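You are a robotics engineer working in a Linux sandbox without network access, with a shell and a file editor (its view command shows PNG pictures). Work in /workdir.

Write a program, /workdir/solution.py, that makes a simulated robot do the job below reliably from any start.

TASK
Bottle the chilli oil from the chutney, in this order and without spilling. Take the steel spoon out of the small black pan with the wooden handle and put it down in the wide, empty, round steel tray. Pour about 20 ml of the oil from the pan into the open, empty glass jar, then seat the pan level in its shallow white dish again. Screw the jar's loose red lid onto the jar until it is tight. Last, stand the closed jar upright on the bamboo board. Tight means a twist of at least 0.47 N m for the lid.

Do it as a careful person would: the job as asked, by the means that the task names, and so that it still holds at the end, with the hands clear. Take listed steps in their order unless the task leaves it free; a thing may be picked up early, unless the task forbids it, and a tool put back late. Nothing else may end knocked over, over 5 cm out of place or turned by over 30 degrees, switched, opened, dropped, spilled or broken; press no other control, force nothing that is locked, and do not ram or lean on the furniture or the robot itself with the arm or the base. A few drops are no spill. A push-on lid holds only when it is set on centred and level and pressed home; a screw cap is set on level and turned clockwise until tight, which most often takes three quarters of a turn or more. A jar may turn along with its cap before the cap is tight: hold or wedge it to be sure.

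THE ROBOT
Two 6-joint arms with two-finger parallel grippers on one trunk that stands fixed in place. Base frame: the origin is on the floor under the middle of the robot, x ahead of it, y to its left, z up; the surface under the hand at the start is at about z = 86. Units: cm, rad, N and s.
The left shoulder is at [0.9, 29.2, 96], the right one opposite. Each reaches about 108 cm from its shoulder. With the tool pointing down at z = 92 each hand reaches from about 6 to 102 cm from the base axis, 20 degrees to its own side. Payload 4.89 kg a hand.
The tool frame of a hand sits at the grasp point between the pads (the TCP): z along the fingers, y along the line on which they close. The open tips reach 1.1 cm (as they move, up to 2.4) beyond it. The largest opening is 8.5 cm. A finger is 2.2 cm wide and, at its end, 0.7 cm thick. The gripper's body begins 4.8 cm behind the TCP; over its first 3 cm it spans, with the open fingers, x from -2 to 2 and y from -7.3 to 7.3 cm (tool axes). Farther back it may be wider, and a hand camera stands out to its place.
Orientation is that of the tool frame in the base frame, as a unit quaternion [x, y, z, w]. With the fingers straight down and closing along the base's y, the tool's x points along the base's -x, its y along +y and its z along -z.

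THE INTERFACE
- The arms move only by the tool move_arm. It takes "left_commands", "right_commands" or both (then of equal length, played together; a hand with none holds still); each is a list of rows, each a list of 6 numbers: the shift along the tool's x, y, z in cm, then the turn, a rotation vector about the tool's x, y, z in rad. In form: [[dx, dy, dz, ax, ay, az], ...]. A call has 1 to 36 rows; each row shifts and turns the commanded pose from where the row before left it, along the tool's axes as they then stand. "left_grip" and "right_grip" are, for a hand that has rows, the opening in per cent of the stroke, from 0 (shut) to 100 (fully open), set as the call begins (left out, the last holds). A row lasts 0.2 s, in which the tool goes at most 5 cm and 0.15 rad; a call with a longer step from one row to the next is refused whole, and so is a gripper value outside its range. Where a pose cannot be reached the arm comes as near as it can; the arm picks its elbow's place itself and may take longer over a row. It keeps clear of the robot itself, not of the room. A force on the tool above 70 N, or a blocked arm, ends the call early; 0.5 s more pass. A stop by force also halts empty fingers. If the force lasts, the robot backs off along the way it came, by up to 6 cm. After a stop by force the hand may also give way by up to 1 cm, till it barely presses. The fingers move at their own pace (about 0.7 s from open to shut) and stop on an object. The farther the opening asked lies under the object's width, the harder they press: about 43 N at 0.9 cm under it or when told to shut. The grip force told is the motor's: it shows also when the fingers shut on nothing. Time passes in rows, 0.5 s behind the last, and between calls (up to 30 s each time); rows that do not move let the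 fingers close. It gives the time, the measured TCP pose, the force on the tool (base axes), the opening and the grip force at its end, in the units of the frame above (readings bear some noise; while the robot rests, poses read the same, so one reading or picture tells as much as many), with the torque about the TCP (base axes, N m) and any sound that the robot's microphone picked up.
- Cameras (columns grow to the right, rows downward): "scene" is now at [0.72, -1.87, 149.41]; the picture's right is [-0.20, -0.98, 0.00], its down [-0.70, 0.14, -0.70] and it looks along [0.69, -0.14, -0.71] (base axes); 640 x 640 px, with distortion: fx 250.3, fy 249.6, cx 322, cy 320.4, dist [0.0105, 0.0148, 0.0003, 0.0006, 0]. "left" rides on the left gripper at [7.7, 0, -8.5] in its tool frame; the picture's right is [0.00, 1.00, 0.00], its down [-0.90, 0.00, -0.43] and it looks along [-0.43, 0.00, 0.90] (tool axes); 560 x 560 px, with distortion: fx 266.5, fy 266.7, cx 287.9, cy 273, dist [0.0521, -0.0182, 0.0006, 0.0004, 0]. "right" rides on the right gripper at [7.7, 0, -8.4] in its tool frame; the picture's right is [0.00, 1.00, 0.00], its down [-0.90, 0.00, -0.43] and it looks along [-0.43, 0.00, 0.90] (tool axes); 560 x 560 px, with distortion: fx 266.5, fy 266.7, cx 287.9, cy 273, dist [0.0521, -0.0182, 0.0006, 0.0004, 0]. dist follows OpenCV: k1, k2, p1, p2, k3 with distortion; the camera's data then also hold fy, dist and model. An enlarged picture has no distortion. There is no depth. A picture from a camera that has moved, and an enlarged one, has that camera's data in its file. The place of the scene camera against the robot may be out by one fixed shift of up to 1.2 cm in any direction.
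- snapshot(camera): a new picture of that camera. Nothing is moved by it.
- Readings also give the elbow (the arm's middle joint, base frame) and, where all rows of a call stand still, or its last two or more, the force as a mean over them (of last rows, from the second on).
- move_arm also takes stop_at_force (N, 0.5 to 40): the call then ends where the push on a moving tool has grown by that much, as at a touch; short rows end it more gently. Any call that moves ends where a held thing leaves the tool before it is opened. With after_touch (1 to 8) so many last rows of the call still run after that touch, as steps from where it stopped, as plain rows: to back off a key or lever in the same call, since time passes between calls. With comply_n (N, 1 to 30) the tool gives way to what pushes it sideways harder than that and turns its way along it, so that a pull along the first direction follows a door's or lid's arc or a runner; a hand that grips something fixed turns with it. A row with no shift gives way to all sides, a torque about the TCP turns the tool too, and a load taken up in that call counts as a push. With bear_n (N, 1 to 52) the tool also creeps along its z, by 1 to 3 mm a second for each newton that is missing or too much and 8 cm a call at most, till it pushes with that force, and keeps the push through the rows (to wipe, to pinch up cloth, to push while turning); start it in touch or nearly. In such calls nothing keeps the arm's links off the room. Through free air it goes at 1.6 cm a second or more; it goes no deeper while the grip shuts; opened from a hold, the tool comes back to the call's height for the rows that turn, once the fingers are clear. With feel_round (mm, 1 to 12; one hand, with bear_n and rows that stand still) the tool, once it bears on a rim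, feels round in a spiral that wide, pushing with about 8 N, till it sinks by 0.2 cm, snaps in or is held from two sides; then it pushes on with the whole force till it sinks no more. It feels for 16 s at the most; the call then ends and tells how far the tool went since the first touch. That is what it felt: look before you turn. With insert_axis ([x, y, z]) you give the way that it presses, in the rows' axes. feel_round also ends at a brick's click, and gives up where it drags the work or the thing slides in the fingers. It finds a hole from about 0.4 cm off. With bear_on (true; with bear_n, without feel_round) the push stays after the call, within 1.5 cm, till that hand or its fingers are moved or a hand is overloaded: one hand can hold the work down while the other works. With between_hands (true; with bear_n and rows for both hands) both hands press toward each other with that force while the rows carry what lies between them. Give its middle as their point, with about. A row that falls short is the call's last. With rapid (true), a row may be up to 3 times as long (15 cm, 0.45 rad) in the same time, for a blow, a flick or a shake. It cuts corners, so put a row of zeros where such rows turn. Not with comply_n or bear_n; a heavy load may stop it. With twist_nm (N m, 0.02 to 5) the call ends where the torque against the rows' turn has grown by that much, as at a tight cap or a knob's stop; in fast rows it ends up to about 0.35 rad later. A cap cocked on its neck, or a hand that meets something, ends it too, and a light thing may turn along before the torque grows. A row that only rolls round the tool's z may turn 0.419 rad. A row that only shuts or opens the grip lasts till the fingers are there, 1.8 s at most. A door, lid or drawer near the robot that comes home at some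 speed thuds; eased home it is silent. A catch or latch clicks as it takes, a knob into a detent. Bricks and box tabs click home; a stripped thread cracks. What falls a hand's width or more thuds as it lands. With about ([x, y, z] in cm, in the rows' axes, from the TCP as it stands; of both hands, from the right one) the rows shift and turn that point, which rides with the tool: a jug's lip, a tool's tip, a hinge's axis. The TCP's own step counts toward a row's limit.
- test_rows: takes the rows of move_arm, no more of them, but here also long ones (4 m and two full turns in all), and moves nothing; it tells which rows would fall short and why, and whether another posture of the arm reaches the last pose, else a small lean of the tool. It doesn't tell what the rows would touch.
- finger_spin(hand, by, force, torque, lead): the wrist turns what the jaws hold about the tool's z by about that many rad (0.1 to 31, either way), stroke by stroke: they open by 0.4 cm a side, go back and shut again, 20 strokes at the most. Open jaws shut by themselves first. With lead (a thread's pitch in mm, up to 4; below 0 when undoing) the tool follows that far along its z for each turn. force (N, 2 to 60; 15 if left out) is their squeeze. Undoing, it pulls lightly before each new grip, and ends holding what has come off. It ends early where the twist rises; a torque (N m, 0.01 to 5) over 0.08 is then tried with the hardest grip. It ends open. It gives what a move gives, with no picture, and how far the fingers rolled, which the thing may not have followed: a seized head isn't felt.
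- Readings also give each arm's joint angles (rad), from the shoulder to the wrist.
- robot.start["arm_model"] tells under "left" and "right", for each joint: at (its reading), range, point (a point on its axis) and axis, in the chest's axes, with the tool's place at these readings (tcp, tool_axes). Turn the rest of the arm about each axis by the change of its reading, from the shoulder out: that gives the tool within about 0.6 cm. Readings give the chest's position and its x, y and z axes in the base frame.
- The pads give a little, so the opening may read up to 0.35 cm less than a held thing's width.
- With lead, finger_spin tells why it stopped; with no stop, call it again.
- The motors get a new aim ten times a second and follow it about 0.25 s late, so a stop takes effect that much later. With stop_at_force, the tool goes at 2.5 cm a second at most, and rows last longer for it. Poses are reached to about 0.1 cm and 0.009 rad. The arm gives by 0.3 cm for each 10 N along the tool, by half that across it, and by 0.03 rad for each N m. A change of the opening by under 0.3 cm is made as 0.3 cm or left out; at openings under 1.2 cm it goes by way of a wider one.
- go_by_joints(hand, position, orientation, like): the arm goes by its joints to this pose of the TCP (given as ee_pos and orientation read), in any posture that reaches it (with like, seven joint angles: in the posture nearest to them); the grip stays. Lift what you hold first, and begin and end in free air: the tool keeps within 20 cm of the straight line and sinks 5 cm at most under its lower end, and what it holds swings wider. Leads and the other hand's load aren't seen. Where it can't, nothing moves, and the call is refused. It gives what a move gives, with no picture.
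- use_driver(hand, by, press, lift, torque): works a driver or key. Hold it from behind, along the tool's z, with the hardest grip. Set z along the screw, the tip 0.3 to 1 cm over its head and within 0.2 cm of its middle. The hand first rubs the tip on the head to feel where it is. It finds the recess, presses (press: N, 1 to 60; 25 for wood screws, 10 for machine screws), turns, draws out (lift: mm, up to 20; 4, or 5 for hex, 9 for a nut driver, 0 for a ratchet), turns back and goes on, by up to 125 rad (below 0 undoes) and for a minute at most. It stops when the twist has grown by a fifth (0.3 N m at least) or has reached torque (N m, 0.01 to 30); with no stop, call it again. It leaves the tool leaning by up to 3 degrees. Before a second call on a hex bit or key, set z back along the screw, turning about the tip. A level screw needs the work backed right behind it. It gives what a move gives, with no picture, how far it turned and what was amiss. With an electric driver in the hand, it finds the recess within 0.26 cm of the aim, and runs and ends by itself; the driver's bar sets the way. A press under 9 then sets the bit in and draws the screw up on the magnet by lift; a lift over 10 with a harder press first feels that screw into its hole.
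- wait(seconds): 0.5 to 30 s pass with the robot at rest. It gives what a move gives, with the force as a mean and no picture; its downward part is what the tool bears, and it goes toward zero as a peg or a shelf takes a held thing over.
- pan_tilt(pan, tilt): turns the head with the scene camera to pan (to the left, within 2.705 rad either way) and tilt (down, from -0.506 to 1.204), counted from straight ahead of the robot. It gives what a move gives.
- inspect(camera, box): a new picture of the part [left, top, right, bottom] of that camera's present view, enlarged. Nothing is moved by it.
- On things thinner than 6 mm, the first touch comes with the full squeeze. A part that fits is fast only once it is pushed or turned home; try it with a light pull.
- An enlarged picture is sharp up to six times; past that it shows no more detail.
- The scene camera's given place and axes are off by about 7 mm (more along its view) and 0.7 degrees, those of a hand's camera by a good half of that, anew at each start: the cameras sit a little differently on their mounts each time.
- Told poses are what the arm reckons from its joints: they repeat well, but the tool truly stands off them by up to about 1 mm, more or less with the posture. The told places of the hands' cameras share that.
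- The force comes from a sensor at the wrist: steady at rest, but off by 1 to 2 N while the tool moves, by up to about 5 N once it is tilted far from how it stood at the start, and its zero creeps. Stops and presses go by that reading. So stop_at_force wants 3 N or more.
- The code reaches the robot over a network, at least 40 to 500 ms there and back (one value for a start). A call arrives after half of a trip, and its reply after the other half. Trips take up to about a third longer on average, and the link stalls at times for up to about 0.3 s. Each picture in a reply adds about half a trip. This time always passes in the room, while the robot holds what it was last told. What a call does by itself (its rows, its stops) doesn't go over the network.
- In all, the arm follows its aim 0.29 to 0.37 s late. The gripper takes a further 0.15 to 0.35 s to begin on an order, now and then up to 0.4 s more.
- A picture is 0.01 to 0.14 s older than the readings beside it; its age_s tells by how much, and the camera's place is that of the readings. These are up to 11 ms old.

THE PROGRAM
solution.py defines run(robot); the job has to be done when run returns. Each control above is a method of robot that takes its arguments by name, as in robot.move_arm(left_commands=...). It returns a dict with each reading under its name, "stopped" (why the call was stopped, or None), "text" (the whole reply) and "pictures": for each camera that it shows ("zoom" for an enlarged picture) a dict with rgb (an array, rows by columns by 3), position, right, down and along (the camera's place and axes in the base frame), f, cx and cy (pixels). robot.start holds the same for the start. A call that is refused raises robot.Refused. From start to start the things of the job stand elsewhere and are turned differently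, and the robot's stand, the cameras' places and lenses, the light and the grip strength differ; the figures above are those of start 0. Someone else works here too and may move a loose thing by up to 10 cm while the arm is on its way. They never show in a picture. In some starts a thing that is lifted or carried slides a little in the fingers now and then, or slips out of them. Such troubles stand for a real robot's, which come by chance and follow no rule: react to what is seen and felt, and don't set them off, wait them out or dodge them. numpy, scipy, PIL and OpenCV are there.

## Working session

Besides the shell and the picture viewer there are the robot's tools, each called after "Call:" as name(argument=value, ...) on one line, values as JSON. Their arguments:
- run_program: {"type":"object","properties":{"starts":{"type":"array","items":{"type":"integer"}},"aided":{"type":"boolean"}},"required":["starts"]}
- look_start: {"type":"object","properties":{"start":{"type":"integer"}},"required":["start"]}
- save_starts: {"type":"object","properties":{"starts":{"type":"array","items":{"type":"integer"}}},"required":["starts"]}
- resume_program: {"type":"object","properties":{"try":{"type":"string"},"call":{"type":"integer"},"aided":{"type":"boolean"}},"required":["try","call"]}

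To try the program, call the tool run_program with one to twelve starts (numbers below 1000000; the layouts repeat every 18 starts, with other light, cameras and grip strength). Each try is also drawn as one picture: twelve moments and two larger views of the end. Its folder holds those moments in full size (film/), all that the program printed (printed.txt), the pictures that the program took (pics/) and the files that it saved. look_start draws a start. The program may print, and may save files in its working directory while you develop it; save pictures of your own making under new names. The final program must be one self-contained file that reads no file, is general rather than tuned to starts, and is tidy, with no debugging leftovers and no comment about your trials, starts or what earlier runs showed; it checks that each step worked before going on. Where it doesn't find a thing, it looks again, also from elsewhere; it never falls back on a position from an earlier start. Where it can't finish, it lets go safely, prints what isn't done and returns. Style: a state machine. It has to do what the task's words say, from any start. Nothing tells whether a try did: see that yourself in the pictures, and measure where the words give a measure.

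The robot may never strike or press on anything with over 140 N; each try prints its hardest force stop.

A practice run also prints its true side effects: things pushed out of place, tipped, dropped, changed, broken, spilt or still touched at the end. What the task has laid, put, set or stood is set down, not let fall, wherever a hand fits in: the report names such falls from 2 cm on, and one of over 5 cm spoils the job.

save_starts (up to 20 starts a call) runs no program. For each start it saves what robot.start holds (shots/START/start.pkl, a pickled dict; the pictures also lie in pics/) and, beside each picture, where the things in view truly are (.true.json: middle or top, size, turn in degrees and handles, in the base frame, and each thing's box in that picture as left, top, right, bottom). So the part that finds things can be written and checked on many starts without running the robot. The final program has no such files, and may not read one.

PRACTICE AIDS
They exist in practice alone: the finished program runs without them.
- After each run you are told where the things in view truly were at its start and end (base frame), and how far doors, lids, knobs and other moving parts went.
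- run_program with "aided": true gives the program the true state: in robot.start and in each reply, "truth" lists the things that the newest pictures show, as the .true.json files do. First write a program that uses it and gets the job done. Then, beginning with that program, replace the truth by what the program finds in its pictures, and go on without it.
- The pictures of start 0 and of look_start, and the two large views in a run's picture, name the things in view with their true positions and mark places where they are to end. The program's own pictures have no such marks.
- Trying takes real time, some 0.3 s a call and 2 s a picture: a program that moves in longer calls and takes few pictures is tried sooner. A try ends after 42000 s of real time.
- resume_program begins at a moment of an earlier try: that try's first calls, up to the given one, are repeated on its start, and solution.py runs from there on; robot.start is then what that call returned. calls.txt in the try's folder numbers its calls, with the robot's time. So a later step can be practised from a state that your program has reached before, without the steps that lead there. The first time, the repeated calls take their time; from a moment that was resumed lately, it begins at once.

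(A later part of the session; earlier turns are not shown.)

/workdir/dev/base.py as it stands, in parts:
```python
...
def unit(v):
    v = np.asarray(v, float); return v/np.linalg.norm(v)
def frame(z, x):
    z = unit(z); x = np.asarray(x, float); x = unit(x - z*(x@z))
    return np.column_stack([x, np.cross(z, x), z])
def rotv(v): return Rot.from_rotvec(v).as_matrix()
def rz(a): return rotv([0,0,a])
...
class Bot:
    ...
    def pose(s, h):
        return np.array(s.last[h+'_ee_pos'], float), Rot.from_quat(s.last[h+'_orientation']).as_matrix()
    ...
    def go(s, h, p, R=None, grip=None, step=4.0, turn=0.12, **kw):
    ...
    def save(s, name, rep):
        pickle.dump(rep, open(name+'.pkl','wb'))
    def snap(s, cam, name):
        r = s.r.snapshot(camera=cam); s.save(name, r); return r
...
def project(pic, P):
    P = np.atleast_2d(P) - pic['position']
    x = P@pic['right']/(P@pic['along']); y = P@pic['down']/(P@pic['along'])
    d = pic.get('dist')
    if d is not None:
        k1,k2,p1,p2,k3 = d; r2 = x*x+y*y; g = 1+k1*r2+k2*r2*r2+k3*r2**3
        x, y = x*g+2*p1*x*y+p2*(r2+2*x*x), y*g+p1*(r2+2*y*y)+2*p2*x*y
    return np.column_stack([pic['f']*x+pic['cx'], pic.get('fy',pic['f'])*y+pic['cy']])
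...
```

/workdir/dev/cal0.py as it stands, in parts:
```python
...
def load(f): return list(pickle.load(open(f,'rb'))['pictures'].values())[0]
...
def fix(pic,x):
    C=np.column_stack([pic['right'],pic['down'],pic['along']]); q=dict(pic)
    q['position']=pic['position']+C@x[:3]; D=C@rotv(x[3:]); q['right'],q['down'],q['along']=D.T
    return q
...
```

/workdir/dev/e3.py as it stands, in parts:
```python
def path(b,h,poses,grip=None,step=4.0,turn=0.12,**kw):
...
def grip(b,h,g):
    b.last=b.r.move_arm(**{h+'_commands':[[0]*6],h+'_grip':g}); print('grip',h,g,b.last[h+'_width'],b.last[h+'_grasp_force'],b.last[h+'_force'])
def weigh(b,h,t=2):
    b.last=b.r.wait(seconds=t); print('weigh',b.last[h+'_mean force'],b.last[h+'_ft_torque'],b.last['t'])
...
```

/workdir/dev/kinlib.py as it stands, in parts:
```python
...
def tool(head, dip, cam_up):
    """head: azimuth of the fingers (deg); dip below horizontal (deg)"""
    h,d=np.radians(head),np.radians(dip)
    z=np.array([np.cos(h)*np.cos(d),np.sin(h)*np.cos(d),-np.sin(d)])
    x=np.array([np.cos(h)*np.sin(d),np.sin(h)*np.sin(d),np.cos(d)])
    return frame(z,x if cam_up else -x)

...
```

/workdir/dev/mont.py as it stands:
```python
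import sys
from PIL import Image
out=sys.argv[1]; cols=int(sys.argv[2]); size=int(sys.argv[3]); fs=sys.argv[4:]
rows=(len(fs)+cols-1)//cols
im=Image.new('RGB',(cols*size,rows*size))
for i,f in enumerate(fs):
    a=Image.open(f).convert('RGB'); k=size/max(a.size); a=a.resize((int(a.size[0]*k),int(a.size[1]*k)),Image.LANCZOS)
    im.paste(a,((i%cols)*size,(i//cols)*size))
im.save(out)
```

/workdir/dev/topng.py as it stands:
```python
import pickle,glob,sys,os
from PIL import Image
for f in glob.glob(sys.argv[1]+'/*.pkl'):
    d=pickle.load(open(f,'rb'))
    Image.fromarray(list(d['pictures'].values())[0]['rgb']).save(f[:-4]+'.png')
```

View /tmp/a.png

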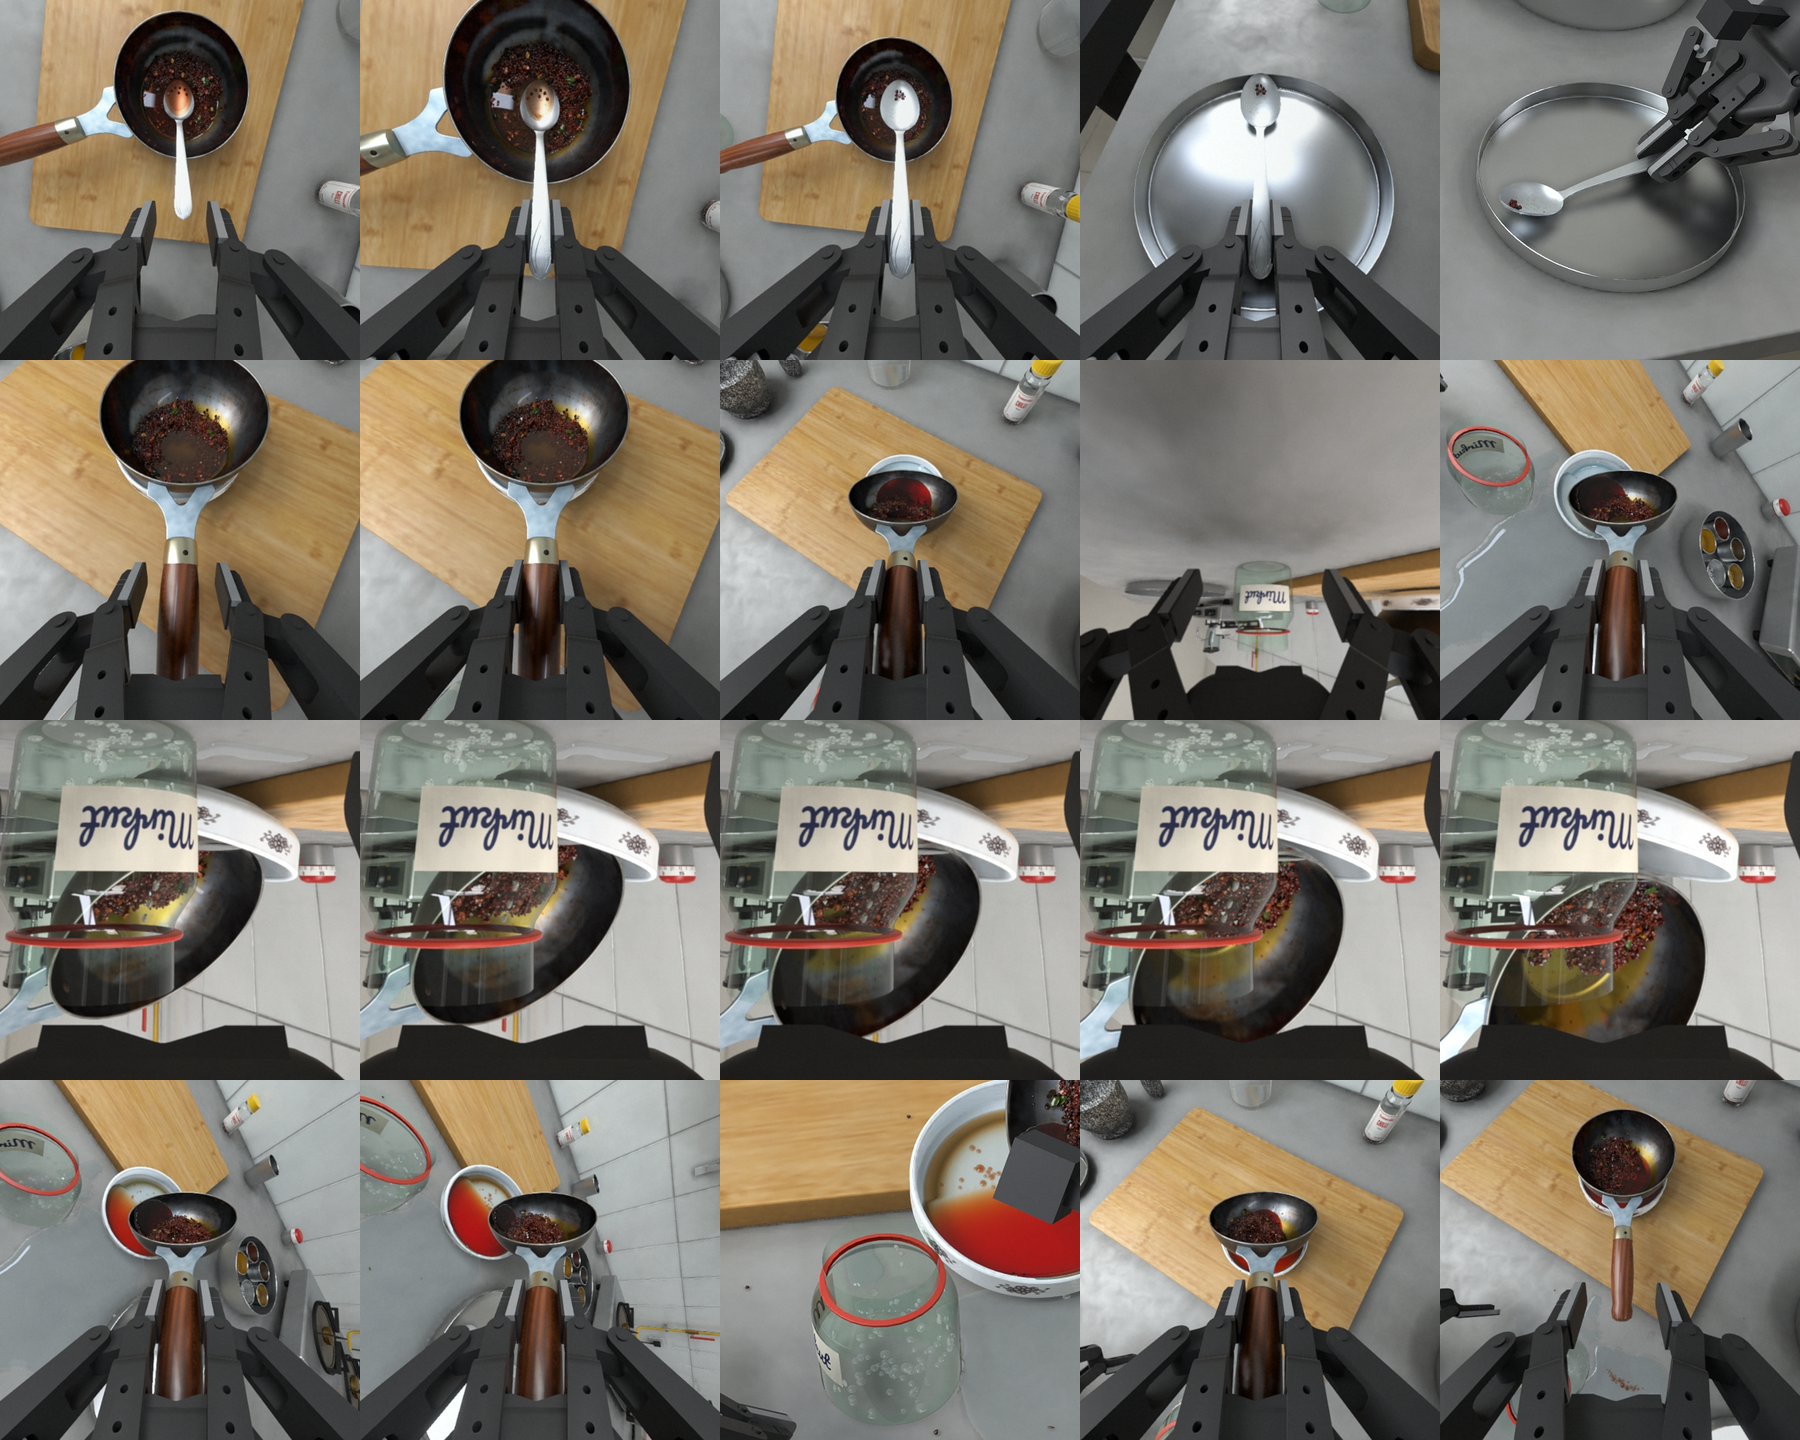

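```bash
cd /workdir/runs/004_start0/; ls film; sed -n 24,36p calls.txt; python3 /workdir/dev/mont.py /tmp/a.png 3 600 p1.png p2.png l0.png film/04* film/05* film/06*
```

```text
00_0s.png
01_11s.png
02_25s.png
03_33s.png
04_44s.png
05_58s.png
06_70s.png
07_81s.png
08_93s.png
09_106s.png
10_123s.png
11_131s.png
24 41.2 s move_arm
25 44.0 s wait
26 44.2 s snapshot
27 46.0 s move_arm
28 48.7 s wait
29 48.9 s snapshot
30 51.9 s move_arm
31 54.6 s wait
32 54.8 s snapshot
33 58.1 s move_arm
34 59.5 s move_arm
35 59.8 s snapshot
36 63.3 s move_arm
```

View /tmp/a.png

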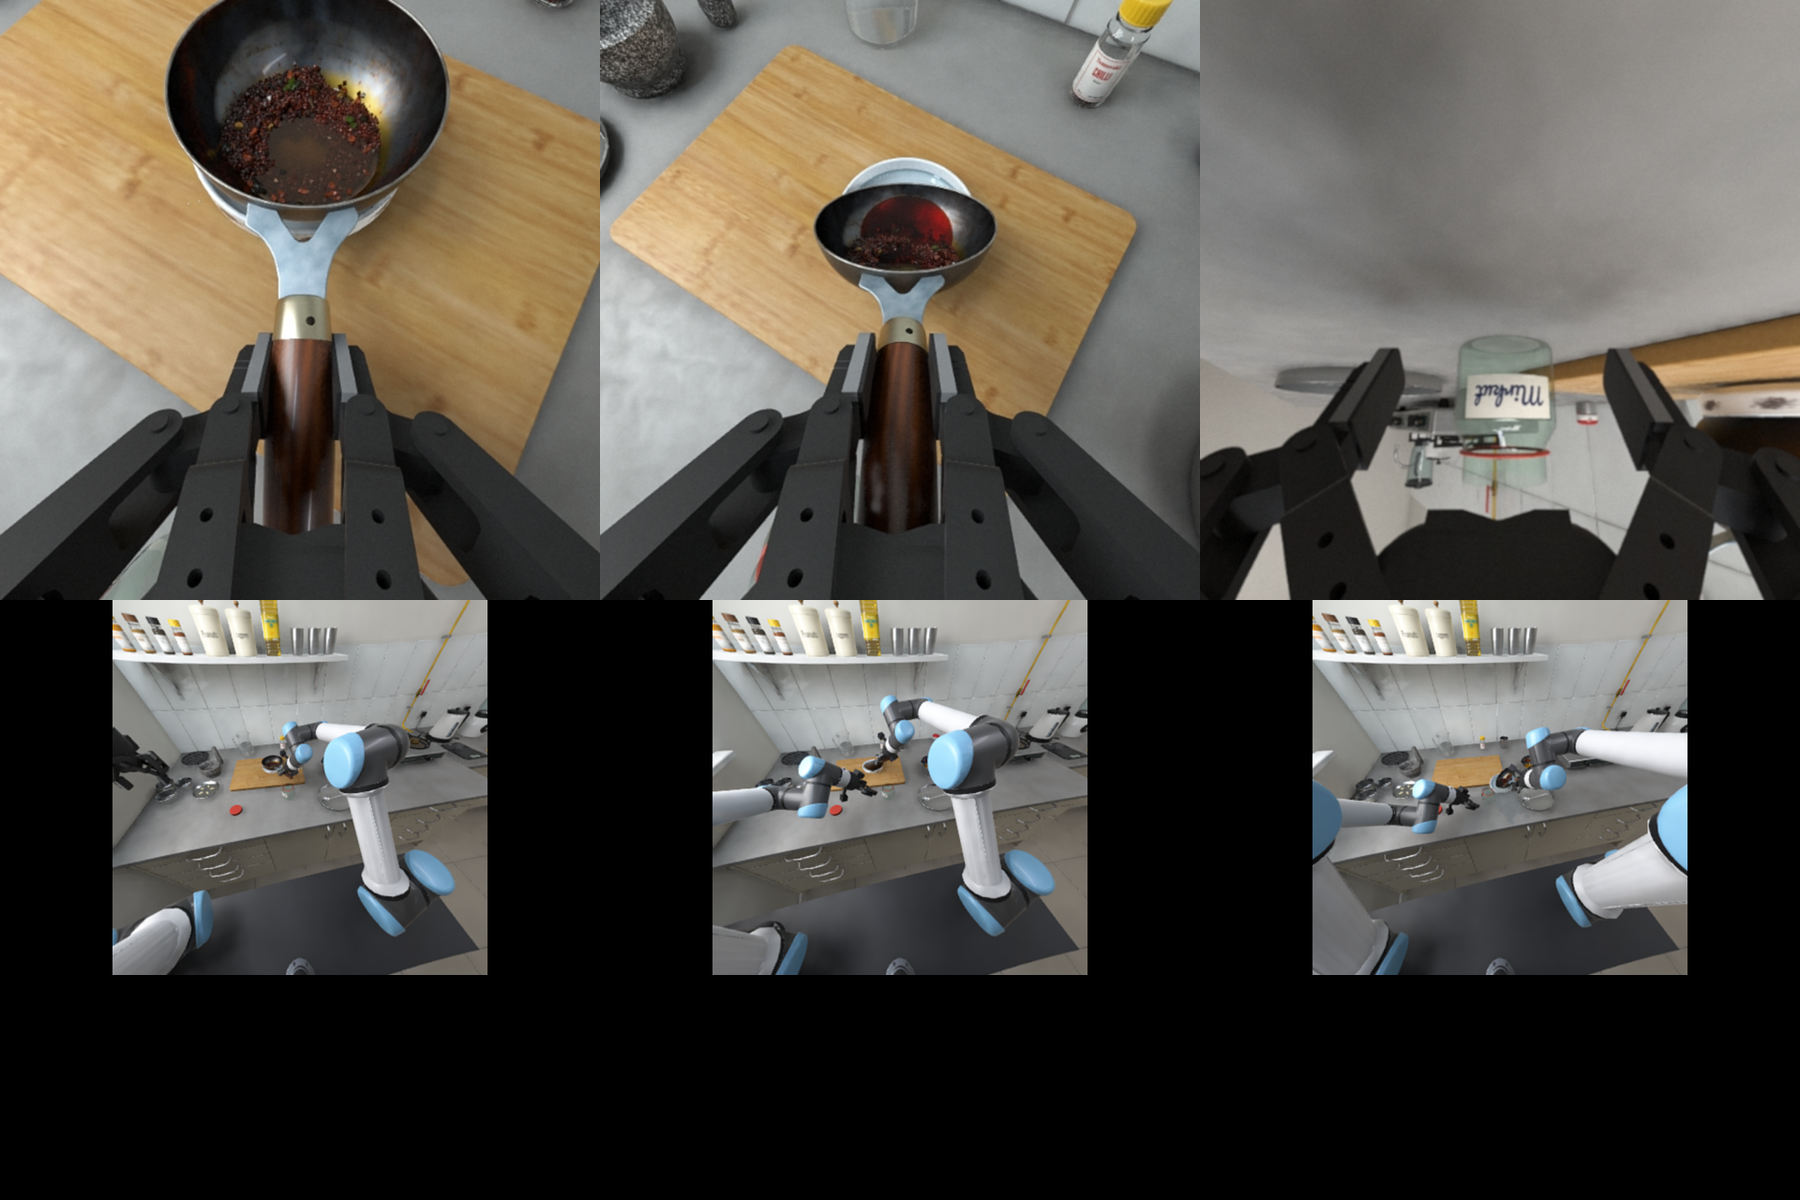

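```bash
cd /workdir/runs/004_start0/; cat > /tmp/m.py <<'EOF'
import sys; sys.path.insert(0,'/workdir/dev')
from cal0 import *
x=np.load('/tmp/cal.npy')
th=np.linspace(0,2*np.pi,90,endpoint=False); out=[]
for n in ['p2','r30','p3']:
    p=fix(load(n+'.pkl'),x); im=cv2.resize(p['rgb'],None,fx=3,fy=3,interpolation=cv2.INTER_CUBIC)
    uv=project(p,np.c_[82.4+6.6*np.cos(th),.2+6.6*np.sin(th),np.full(90,90.6)])
    for u in uv*3+1: cv2.circle(im,(int(u[0]),int(u[1])),1,(0,255,0),-1)
    out.append(im[380:1080,480:1180])
cv2.imwrite('/tmp/a.png',np.hstack(out)[...,::-1])
EOF
python3 /tmp/m.py
```

```text
(no output)
```

View /tmp/a.png

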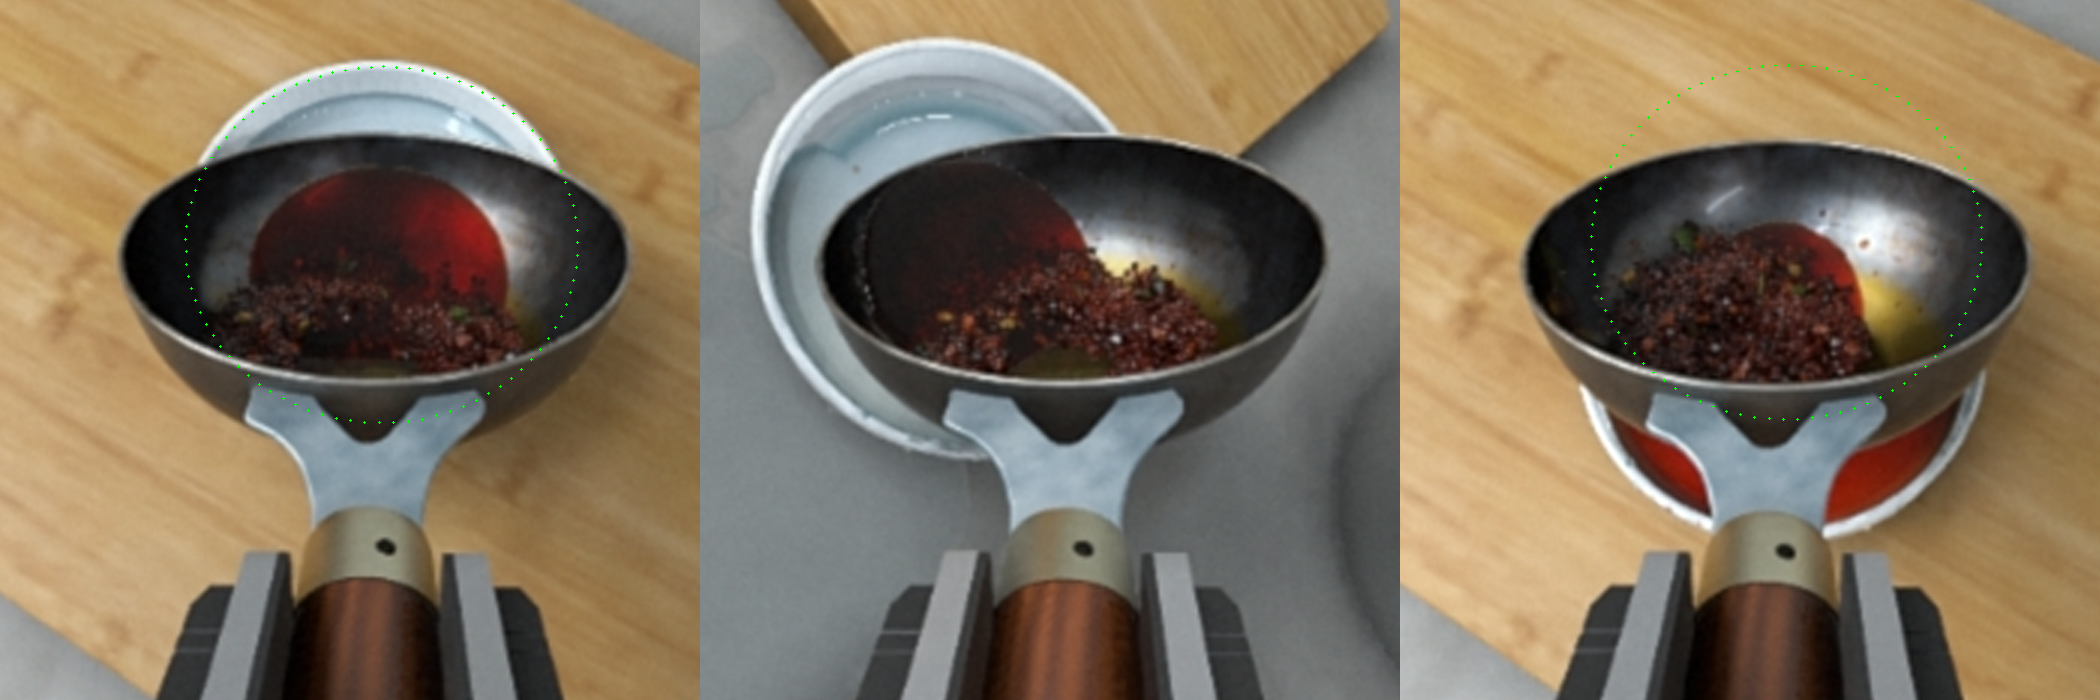

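```bash
cd /workdir/dev; cat > fit0.py <<'EOF'
from scipy.optimize import least_squares
from scipy.ndimage import map_coordinates
def circle_pts(c,n,r,th):
    F=frame(n,[1,0.013,0.007]); return c+r*(np.outer(np.cos(th),F[:,0])+np.outer(np.sin(th),F[:,1]))
def fit_rim(pic,c,n,r,widths=(25,12,6,3,2)):
    g=cv2.GaussianBlur(cv2.cvtColor(pic['rgb'],cv2.COLOR_RGB2GRAY).astype(np.float32),(0,0),0.8); g=np.log(g+25)
    th=np.linspace(0,2*np.pi,120,endpoint=False); c=np.array(c,float); n=unit(n)
    for w in widths:
        uv=project(pic,circle_pts(c,n,r,th)); t=np.roll(uv,-1,0)-np.roll(uv,1,0); N=np.c_[t[:,1],-t[:,0]]; N/=np.linalg.norm(N,axis=1)[:,None]
        N*=np.sign(((uv-uv.mean(0))*N).sum())
        s=np.arange(-w,w+.01,.25); Q=uv[:,None]+s[None,:,None]*N[:,None]
        f=lambda o: map_coordinates(g,[(Q+o*N[:,None])[...,1],(Q+o*N[:,None])[...,0]],order=1,mode='nearest')
        d=f(.75)-f(-.75); k=d.argmax(1); E=Q[np.arange(len(th)),k]; ok=d.max(1)>0.08
        F=frame(n,[1,0.013,0.007])
        res=lambda v: ((project(pic,circle_pts(c+v[:3],n+F[:,:2]@v[3:],r,th))-E)*N).sum(1)[ok]
        o=least_squares(res,np.zeros(5),loss='cauchy',f_scale=max(.5,w/6)); c=c+o.x[:3]; n=unit(n+F[:,:2]@o.x[3:])
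    return c,n,(np.abs(o.fun)<1).sum()/len(th)
EOF
cd /workdir/runs/004_start0/; cat > /tmp/m.py <<'EOF'
import sys; sys.path.insert(0,'/workdir/dev')
from cal0 import *
exec(open('/workdir/dev/fit0.py').read())
x=np.load('/tmp/cal.npy')
p=fix(load('p1.pkl'),x); print(fit_rim(p,[82.4,.1,93.8],[0,0,1],6.66))
p=fix(load('p2.pkl'),x)
for a in (25,30,35,40):
    Q=rz(np.radians(28))@rotv([0,np.radians(a),0]); c,n,q=fit_rim(p,np.array([69.86,-6.47,103.5])+Q@[14.2,0,.3],Q[:,2],6.66); print(c,np.degrees(np.arccos(n[2])),q)
EOF
python3 /tmp/m.py; sed -n 20,24p calls.txt
```

```text
(array([82.328, -0.038, 93.975]), array([-0.   ,  0.001,  1.   ]), np.float64(0.7833333333333333))
[80.201 -0.828 95.265] 33.70147884199188 0.9916666666666667
[80.202 -0.827 95.263] 33.67787399105069 0.9916666666666667
[80.203 -0.827 95.261] 33.68105689475689 0.9916666666666667
[80.203 -0.827 95.261] 33.68292889784806 0.9916666666666667
20 28.9 s snapshot
21 32.6 s move_arm
22 36.8 s go_by_joints
23 39.2 s move_arm
24 41.2 s move_arm
```

```bash
cd /workdir/dev; sed -n '1,/^def run/p' e3.py | head -n -1 > h3.py; cat > e4.py <<'EOF'
def run(robot):
    b = Bot(robot); pan=np.array([82.4,0.2,93.8]); Pn=rz(np.radians(28.0))
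    def meas(c,tag):
        p=b.snap('right',tag)['pictures']['right']; c,n,q=fit_rim(p,c,[0,0,1],6.66); n=Pn.T@n
        print('   pan',c,'pitch %.1f roll %.1f q %.2f'%(np.degrees(n[0]),np.degrees(n[1]),q))
    for i,(dip,s,deep) in enumerate([(50,11.6,.4),(50,16.0,.4),(50,16.8,.4),(35,16.0,.4),(35,12.5,.4),(60,9.7,.8)]):
        print('====',dip,s)
        R=tool(28.0,dip,1); g=pan+Pn@[-s,0,-0.3]-R[:,2]*deep
        path(b,'right',[(g+[0,0,6],R)],grip=55); path(b,'right',[(g,R)],step=1.5); weigh(b,'right',1); 
        grip(b,'right',0); meas(pan,f'a{i}')
        path(b,'right',[(g+[0,0,2],R)],step=.4); weigh(b,'right',3); meas(pan+[0,0,1],f'b{i}')
        path(b,'right',[(g+[0,0,0],R)],step=.4); grip(b,'right',55); path(b,'right',[(g+[0,0,6],R)]); 
    meas(pan,'end')
EOF
cat base.py kinlib.py h3.py fit0.py e4.py > ../solution.py
```

```text
(no output)
```

Call:
resume_program(try="004_start0", call=23)

```text
start 0: the program ran to its end; ended at 148 s after 67 calls; force stops 0; side effects: none; picture: runs/005_start0/film.png
truly, at the start (base frame, cm): steel spoon middle [82.7, -5.1, 93.0], turned -84.0 degrees; spice tin lid middle [49.8, -32.7, 86.8], turned -68.0 degrees; tempering pan middle [76.2, -1.9, 91.7], turned -90.0 degrees; chutney jar middle [56.8, -6.7, 90.4], turned -156.0 degrees; dish top [82.4, 0.3, 88.6], turned -90.0 degrees; bamboo board middle [81.3, 3.5, 86.9], turned -94.0 degrees; lid middle [52.0, 22.0, 86.7], turned -90.0 degrees
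truly, at the end (base frame, cm): steel spoon middle [49.5, -32.0, 87.1], turned -85.0 degrees; spice tin lid middle [49.8, -32.7, 86.8], turned -67.0 degrees; tempering pan middle [76.9, -1.4, 91.7], turned -90.0 degrees; chutney jar middle [56.8, -6.7, 90.4], turned -156.0 degrees; dish top [82.5, 0.4, 88.6], turned -90.0 degrees; bamboo board middle [81.3, 3.5, 86.9], turned -94.0 degrees; flowered dish middle [82.5, 0.4, 89.2], turned -90.0 degrees; turmeric cup middle [74.2, -36.1, 88.2], turned -90.0 degrees; lid middle [52.0, 22.0, 86.7], turned -90.0 degrees; chilli flakes cup middle [80.6, -38.2, 88.2], turned -90.0 degrees; lid middle [110.0, -10.0, 95.4], turned -90.0 degrees; chilli flakes jar middle [110.0, -10.0, 91.0], turned -90.0 degrees; rock salt cup middle [70.3, -41.5, 88.2], turned -90.0 degrees; round spice tin middle [76.0, -41.5, 88.6], turned -90.0 degrees; steel oil cup middle [108.0, -27.0, 90.3], turned -90.0 degrees; cumin seeds cup middle [80.6, -44.9, 88.2], turned -90.0 degrees
truly, parts that move: small burner knob turns from 0 (shut) to 160 (open) degrees: 0 at the start, 0 to 0 on the way, 0 at the end; right counter cupboard door turns from 0 (shut) to 94 (open) degrees: 0 at the start, 0 to 0 on the way, 0 at the end
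==== 50 11.6
weigh [-0.72, 0.51, 0.37] [-0.13, -0.04, -0.08] 44.6
grip right 0 2.36 42.8 [-0.6, 0.8, 0.4]
   pan [82.037  0.02  94.07 ] pitch -0.1 roll 0.0 q 1.00
weigh [-0.34, -0.28, -3.5] [-0.24, 0.37, -0.02] 53.2
   pan [82.167  0.159 94.719] pitch 5.8 roll 0.4 q 0.99
grip right 55 4.67 0.0 [-0.2, 0.1, 1.0]
==== 50 16.0
weigh [-0.93, -0.04, 0.72] [-0.08, -0.04, -0.05] 62.6
grip right 0 2.57 42.6 [-0.4, -0.3, 0.7]
   pan [82.064  0.021 94.077] pitch 0.0 roll 0.0 q 0.68
weigh [-0.78, 0.88, -0.92] [-0.19, 0.03, -0.11] 70.6
   pan [82.038 -0.022 94.429] pitch 5.3 roll 0.2 q 0.99
grip right 55 4.67 0.1 [-0.8, 0.7, 1.0]
==== 50 16.8
weigh [-0.58, 0.08, 0.99] [-0.09, 0.06, 0.0] 79.9
grip right 0 2.57 43.1 [-1.4, -0.4, 1.5]
   pan [82.076 -0.062 94.103] pitch -0.1 roll 0.0 q 0.62
weigh [-0.35, -0.25, -0.79] [-0.09, 0.1, -0.04] 87.7
   pan [81.926  0.108 94.435] pitch 5.9 roll 0.3 q 0.98
grip right 55 4.67 0.0 [-1.5, -0.1, 1.2]
==== 35 16.0
weigh [-0.85, 0.09, 1.59] [-0.19, 0.16, -0.07] 98.0
grip right 0 2.57 42.8 [-0.6, 0.4, 1.5]
   pan [82.008  0.134 93.991] pitch 0.1 roll -0.2 q 1.00
weigh [0.09, 0.31, -0.49] [-0.14, 0.13, -0.07] 105.6
   pan [82.001  0.057 94.328] pitch 5.8 roll -0.3 q 1.00
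grip right 55 4.67 0.0 [-0.3, -0.1, 2.1]
==== 35 12.5
weigh [-0.69, 0.49, 1.66] [-0.23, 0.16, -0.11] 115.2
grip right 0 2.36 43.2 [-1.5, -0.6, 2.3]
   pan [81.949  0.081 93.972] pitch 0.1 roll -0.2 q 1.00
weigh [-1.33, 0.04, -0.5] [-0.21, 0.13, -0.11] 122.9
   pan [81.682  0.108 94.381] pitch 6.8 roll -0.0 q 1.00
grip right 55 4.73 0.0 [-0.7, 0.0, 2.1]
==== 60 9.7
weigh [-0.78, 0.33, 0.1] [-0.11, -0.07, -0.06] 133.3
grip right 0 2.4 42.7 [-1.6, 0.0, 0.6]
   pan [82.84   0.734 94.256] pitch 1.8 roll 0.1 q 0.76
weigh [-0.64, -0.2, -4.22] [-0.22, 0.22, -0.05] 141.7
   pan [82.886  0.528 94.944] pitch 9.5 roll 0.4 q 1.00
grip right 55 4.64 0.1 [-0.7, 0.2, 0.4]
   pan [82.788  0.53  94.178] pitch -0.1 roll 0.0 q 1.00
```

```bash
cd /workdir/dev; cat > e5.py <<'EOF'
def run(robot):
    b = Bot(robot); pan=np.array([82.4,0.2,93.8]); Pn=rz(np.radians(28.0))
    def meas(c,tag,n=[0,0,1]):
        p=b.snap('right',tag)['pictures']['right']; c,n,q=fit_rim(p,c,n,6.66); m=Pn.T@n
        t,R=b.pose('right'); nt=R.T@n
        print('   pan',c,'pitch %.1f roll %.1f q %.2f'%(np.degrees(m[0]),np.degrees(m[1]),q),'in tool',R.T@(c-t),'rel %.1f'%np.degrees(np.arctan2(-nt[2],nt[0])), b.last['right_force'],b.last['right_ft_torque'],b.last['right_width'])
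        return c,n
    b.go('left',[66,14,101],tool(-62,40,0))
    for i,(dip,s,deep) in enumerate([(42,12.6,-.5),(42,14,-.5),(40,12.6,-1.0)]):
        print('====',dip,s,deep)
        R=tool(28.0,dip,1); g=pan+Pn@[-s,0,-0.3]-R[:,2]*deep
        path(b,'right',[(g+[0,0,6],R)],grip=55); path(b,'right',[(g,R)],step=1.5); weigh(b,'right',1); 
        grip(b,'right',0); c0,n=meas(pan,f'a{i}'); c=c0; b.snap('left',f'l{i}a')
        for k in range(5):
            t,R=b.pose('right'); up=np.array([0,0,1.5]); path(b,'right',[(t+up,R)],step=.5); c,n=meas(c+up*.6,f'b{i}{k}')
            t,R=b.pose('right'); Q=rotv(np.cross(n,[0,0,1])); tgt=np.array([c0[0],c0[1],max(c[2],c0[2])])
            path(b,'right',[(tgt+Q@(t-c),Q@R)],step=.5,turn=.03); c=tgt
        c,n=meas(c,f'c{i}'); b.snap('left',f'l{i}b')
        t,R=b.pose('right'); path(b,'right',[(t+c0-c,R)],step=.4); meas(c0,f'd{i}'); grip(b,'right',55); path(b,'right',[(g+[0,0,6],R)]); 
    meas(pan,'end')
EOF
cat base.py kinlib.py h3.py fit0.py e5.py > ../solution.py
```

```text
(no output)
```

Call:
resume_program(try="004_start0", call=23)

```text
start 0: the program ran to its end; ended at 133 s after 83 calls; force stops 0; side effects: none; picture: runs/006_start0/film.png
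truly, at the start (base frame, cm): steel spoon middle [82.7, -5.1, 93.0], turned -84.0 degrees; spice tin lid middle [49.8, -32.7, 86.8], turned -68.0 degrees; tempering pan middle [76.2, -1.9, 91.7], turned -90.0 degrees; chutney jar middle [56.8, -6.7, 90.4], turned -156.0 degrees; dish top [82.4, 0.3, 88.6], turned -90.0 degrees; bamboo board middle [81.3, 3.5, 86.9], turned -94.0 degrees; lid middle [52.0, 22.0, 86.7], turned -90.0 degrees
truly, at the end (base frame, cm): steel spoon middle [49.5, -32.0, 87.1], turned -85.0 degrees; spice tin lid middle [49.8, -32.7, 86.8], turned -67.0 degrees; tempering pan middle [76.2, -1.7, 91.7], turned -90.0 degrees; chutney jar middle [56.8, -6.7, 90.4], turned -156.0 degrees; dish top [82.4, 0.3, 88.6], turned -90.0 degrees; bamboo board middle [81.3, 3.5, 86.9], turned -94.0 degrees; flowered dish middle [82.4, 0.3, 89.2], turned -90.0 degrees; lid middle [52.0, 22.0, 86.7], turned -90.0 degrees; garlic clove middle [71.4, 37.3, 87.0], turned -90.0 degrees; garlic clove middle [68.2, 39.2, 87.0], turned -142.0 degrees; garlic clove middle [74.0, 39.9, 87.0], turned 2.0 degrees; small steel plate middle [71.0, 40.5, 86.8], turned -90.0 degrees; turmeric cup middle [74.2, -36.1, 88.2], turned -90.0 degrees; stone mortar middle [87.0, 40.0, 89.6], turned -90.0 degrees; chilli flakes cup middle [80.6, -38.2, 88.2], turned -90.0 degrees; top left counter drawer middle [70.3, 38.9, 74.1], slid to 0.0 (shut 0.0, open 70.5)
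truly, parts that move: top left counter drawer slides from 0 (shut) to 705 (open) mm: 0 at the start, 0 to 0 on the way, 0 at the end
9.246] rel 42.1 [-0.4, 0.1, 2.1] [-0.29, 0.1, -0.13] 2.45
   pan [81.915  0.266 94.289] pitch 4.5 roll 0.5 q 0.99 in tool [ 8.615 -0.207 10.083] rel 37.5 [-0.4, 0.0, -1.9] [-0.23, 0.3, -0.04] 2.45
   pan [81.956  0.201 94.324] pitch 5.6 roll -0.3 q 1.00 in tool [ 7.427 -0.227 10.916] rel 31.8 [-0.7, 0.6, -2.0] [-0.26, 0.23, -0.12] 2.45
   pan [82.034  0.121 95.415] pitch 1.4 roll 0.0 q 1.00 in tool [ 7.15  -0.257 11.138] rel 30.5 [-0.6, -0.3, -2.4] [-0.4, 0.59, -0.03] 2.45
   pan [81.933  0.131 96.903] pitch 0.1 roll -0.1 q 1.00 in tool [ 7.162 -0.261 11.12 ] rel 30.5 [-0.6, 0.2, -2.1] [-0.44, 0.62, -0.09] 2.45
   pan [82.046  0.097 98.361] pitch 0.1 roll -0.1 q 1.00 in tool [ 7.114 -0.25  11.144] rel 30.4 [-0.8, 0.4, -2.8] [-0.41, 0.54, -0.12] 2.45
   pan [81.955  0.199 98.412] pitch -0.2 roll 0.2 q 1.00 in tool [ 7.108 -0.25  11.119] rel 30.3 [-1.3, 0.0, -2.8] [-0.39, 0.49, -0.1] 2.45
   pan [81.963  0.052 94.031] pitch -0.3 roll 0.2 q 1.00 in tool [ 7.153 -0.266 11.14 ] rel 30.4 [-1.0, 0.4, -1.9] [-0.4, 0.51, -0.12] 2.45
grip right 55 4.67 0.1 [-1.2, 0.3, 2.4]
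==== 40 12.6 -1.0
weigh [-1.15, 0.0, 1.81] [-0.16, 0.1, -0.08] 106.7
grip right 0 2.36 41.6 [-0.4, 0.3, 1.3]
   pan [82.036  0.152 94.029] pitch -0.4 roll -0.3 q 0.99 in tool [ 8.25  -0.094  8.025] rel 40.3 [-0.4, 0.3, 1.3] [-0.2, 0.19, 0.0] 2.36
   pan [82.042  0.108 95.466] pitch -0.2 roll -0.1 q 0.98 in tool [ 8.308 -0.114  7.967] rel 40.6 [-1.0, 0.2, -3.7] [-0.27, 0.3, -0.1] 2.4
   pan [81.955  0.126 97.022] pitch -0.2 roll -0.1 q 0.98 in tool [ 8.272 -0.168  7.883] rel 40.4 [-1.3, -0.1, -3.2] [-0.29, 0.34, -0.09] 2.4
   pan [82.096  0.186 98.525] pitch -0.2 roll -0.1 q 0.99 in tool [ 8.226 -0.099  7.979] rel 40.4 [-0.4, -0.1, -2.7] [-0.32, 0.48, -0.05] 2.4
   pan [82.019  0.12  99.955] pitch 0.1 roll 0.2 q 1.00 in tool [ 8.235 -0.1    8.041] rel 40.3 [-0.9, 0.0, -3.3] [-0.32, 0.37, -0.08] 2.4
   pan [ 82.108   0.204 101.41 ] pitch 0.2 roll 0.2 q 1.00 in tool [ 8.245 -0.158  8.012] rel 40.3 [-0.9, 0.3, -3.3] [-0.34, 0.38, -0.12] 2.4
   pan [ 82.025   0.204 101.428] pitch -0.1 roll -0.3 q 1.00 in tool [ 8.238 -0.142  8.032] rel 40.4 [-0.4, -0.3, -2.9] [-0.29, 0.46, -0.01] 2.36
   pan [81.962  0.176 94.036] pitch -0.3 roll -0.2 q 1.00 in tool [ 8.217 -0.09   8.03 ] rel 40.4 [-0.9, 0.2, -2.1] [-0.34, 0.37, -0.07] 2.36
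grip right 55 4.67 0.1 [-1.0, 0.4, 1.7]
   pan [82.045  0.233 94.07 ] pitch 0.1 roll -0.3 q 1.00 in tool [ 3.832 -0.288 11.956] rel 40.2 [-1.6, 0.3, 1.1] [-0.17, -0.02, -0.12] 4.67
```

```bash
cd /workdir/runs/006_start0/; head -14 printed.txt; python3 /workdir/dev/topng.py .; python3 - <<'EOF'
from PIL import Image
im=Image.new('RGB',(1800,1200))
for i,n in enumerate(['l0a','l1b','l2b']):
    im.paste(Image.open(n+'.png').rotate(180).crop((130,40,430,340)).resize((600,600),Image.LANCZOS),(i*600,0))
for i,n in enumerate(['c0','c1','c2']):
    im.paste(Image.open(n+'.png'),(i*600,600))
im.save('/tmp/a.png')
EOF
```

```text
go left [ 66  14 101] err [ 0.01 -0.08 -0.07] 0.0048 F [0.3, 1.4, 1.1] T [0.0, 0.06, -0.13] w 8.52 t 42.6 stop None []
==== 42 12.6 -0.5
weigh [-0.82, 0.08, 1.19] [-0.16, 0.05, -0.06] 48.0
grip right 0 2.36 43.1 [-0.6, -0.1, 1.1]
   pan [82.037  0.023 94.006] pitch -0.0 roll -0.1 q 1.00 in tool [ 8.498 -0.08   8.333] rel 41.9 [-0.6, -0.1, 1.1] [-0.2, 0.03, -0.07] 2.36
   pan [82.005  0.144 94.348] pitch 5.1 roll 0.3 q 1.00 in tool [ 7.679 -0.208  9.035] rel 36.9 [-0.4, 0.2, -2.0] [-0.15, 0.1, -0.09] 2.36
   pan [82.04   0.    95.055] pitch 3.2 roll 0.1 q 1.00 in tool [ 7.186 -0.195  9.44 ] rel 34.2 [-0.4, 0.4, -2.7] [-0.38, 0.48, -0.11] 2.36
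   pan [82.081  0.085 96.686] pitch -0.4 roll 0.3 q 1.00 in tool [ 7.197 -0.206  9.463] rel 34.2 [-0.5, 0.1, -3.0] [-0.34, 0.44, -0.09] 2.36
   pan [81.953 -0.01  98.129] pitch 0.0 roll -0.2 q 1.00 in tool [ 7.218 -0.244  9.43 ] rel 34.3 [-1.0, -0.2, -2.8] [-0.32, 0.45, -0.08] 2.36
   pan [82.041  0.08  99.612] pitch 0.1 roll -0.2 q 1.00 in tool [ 7.207 -0.267  9.409] rel 34.2 [-0.7, 0.2, -2.9] [-0.36, 0.49, -0.09] 2.36
   pan [82.038 -0.007 99.674] pitch -0.3 roll 0.1 q 1.00 in tool [ 7.217 -0.248  9.427] rel 34.2 [-1.1, 0.5, -2.8] [-0.38, 0.43, -0.13] 2.36
   pan [82.033  0.062 94.072] pitch -0.4 roll 0.1 q 1.00 in tool [ 7.178 -0.237  9.445] rel 34.2 [-1.1, 0.4, -1.9] [-0.39, 0.48, -0.12] 2.36
grip right 55 4.67 0.1 [-0.5, -0.3, 1.8]
==== 42 14 -0.5
```

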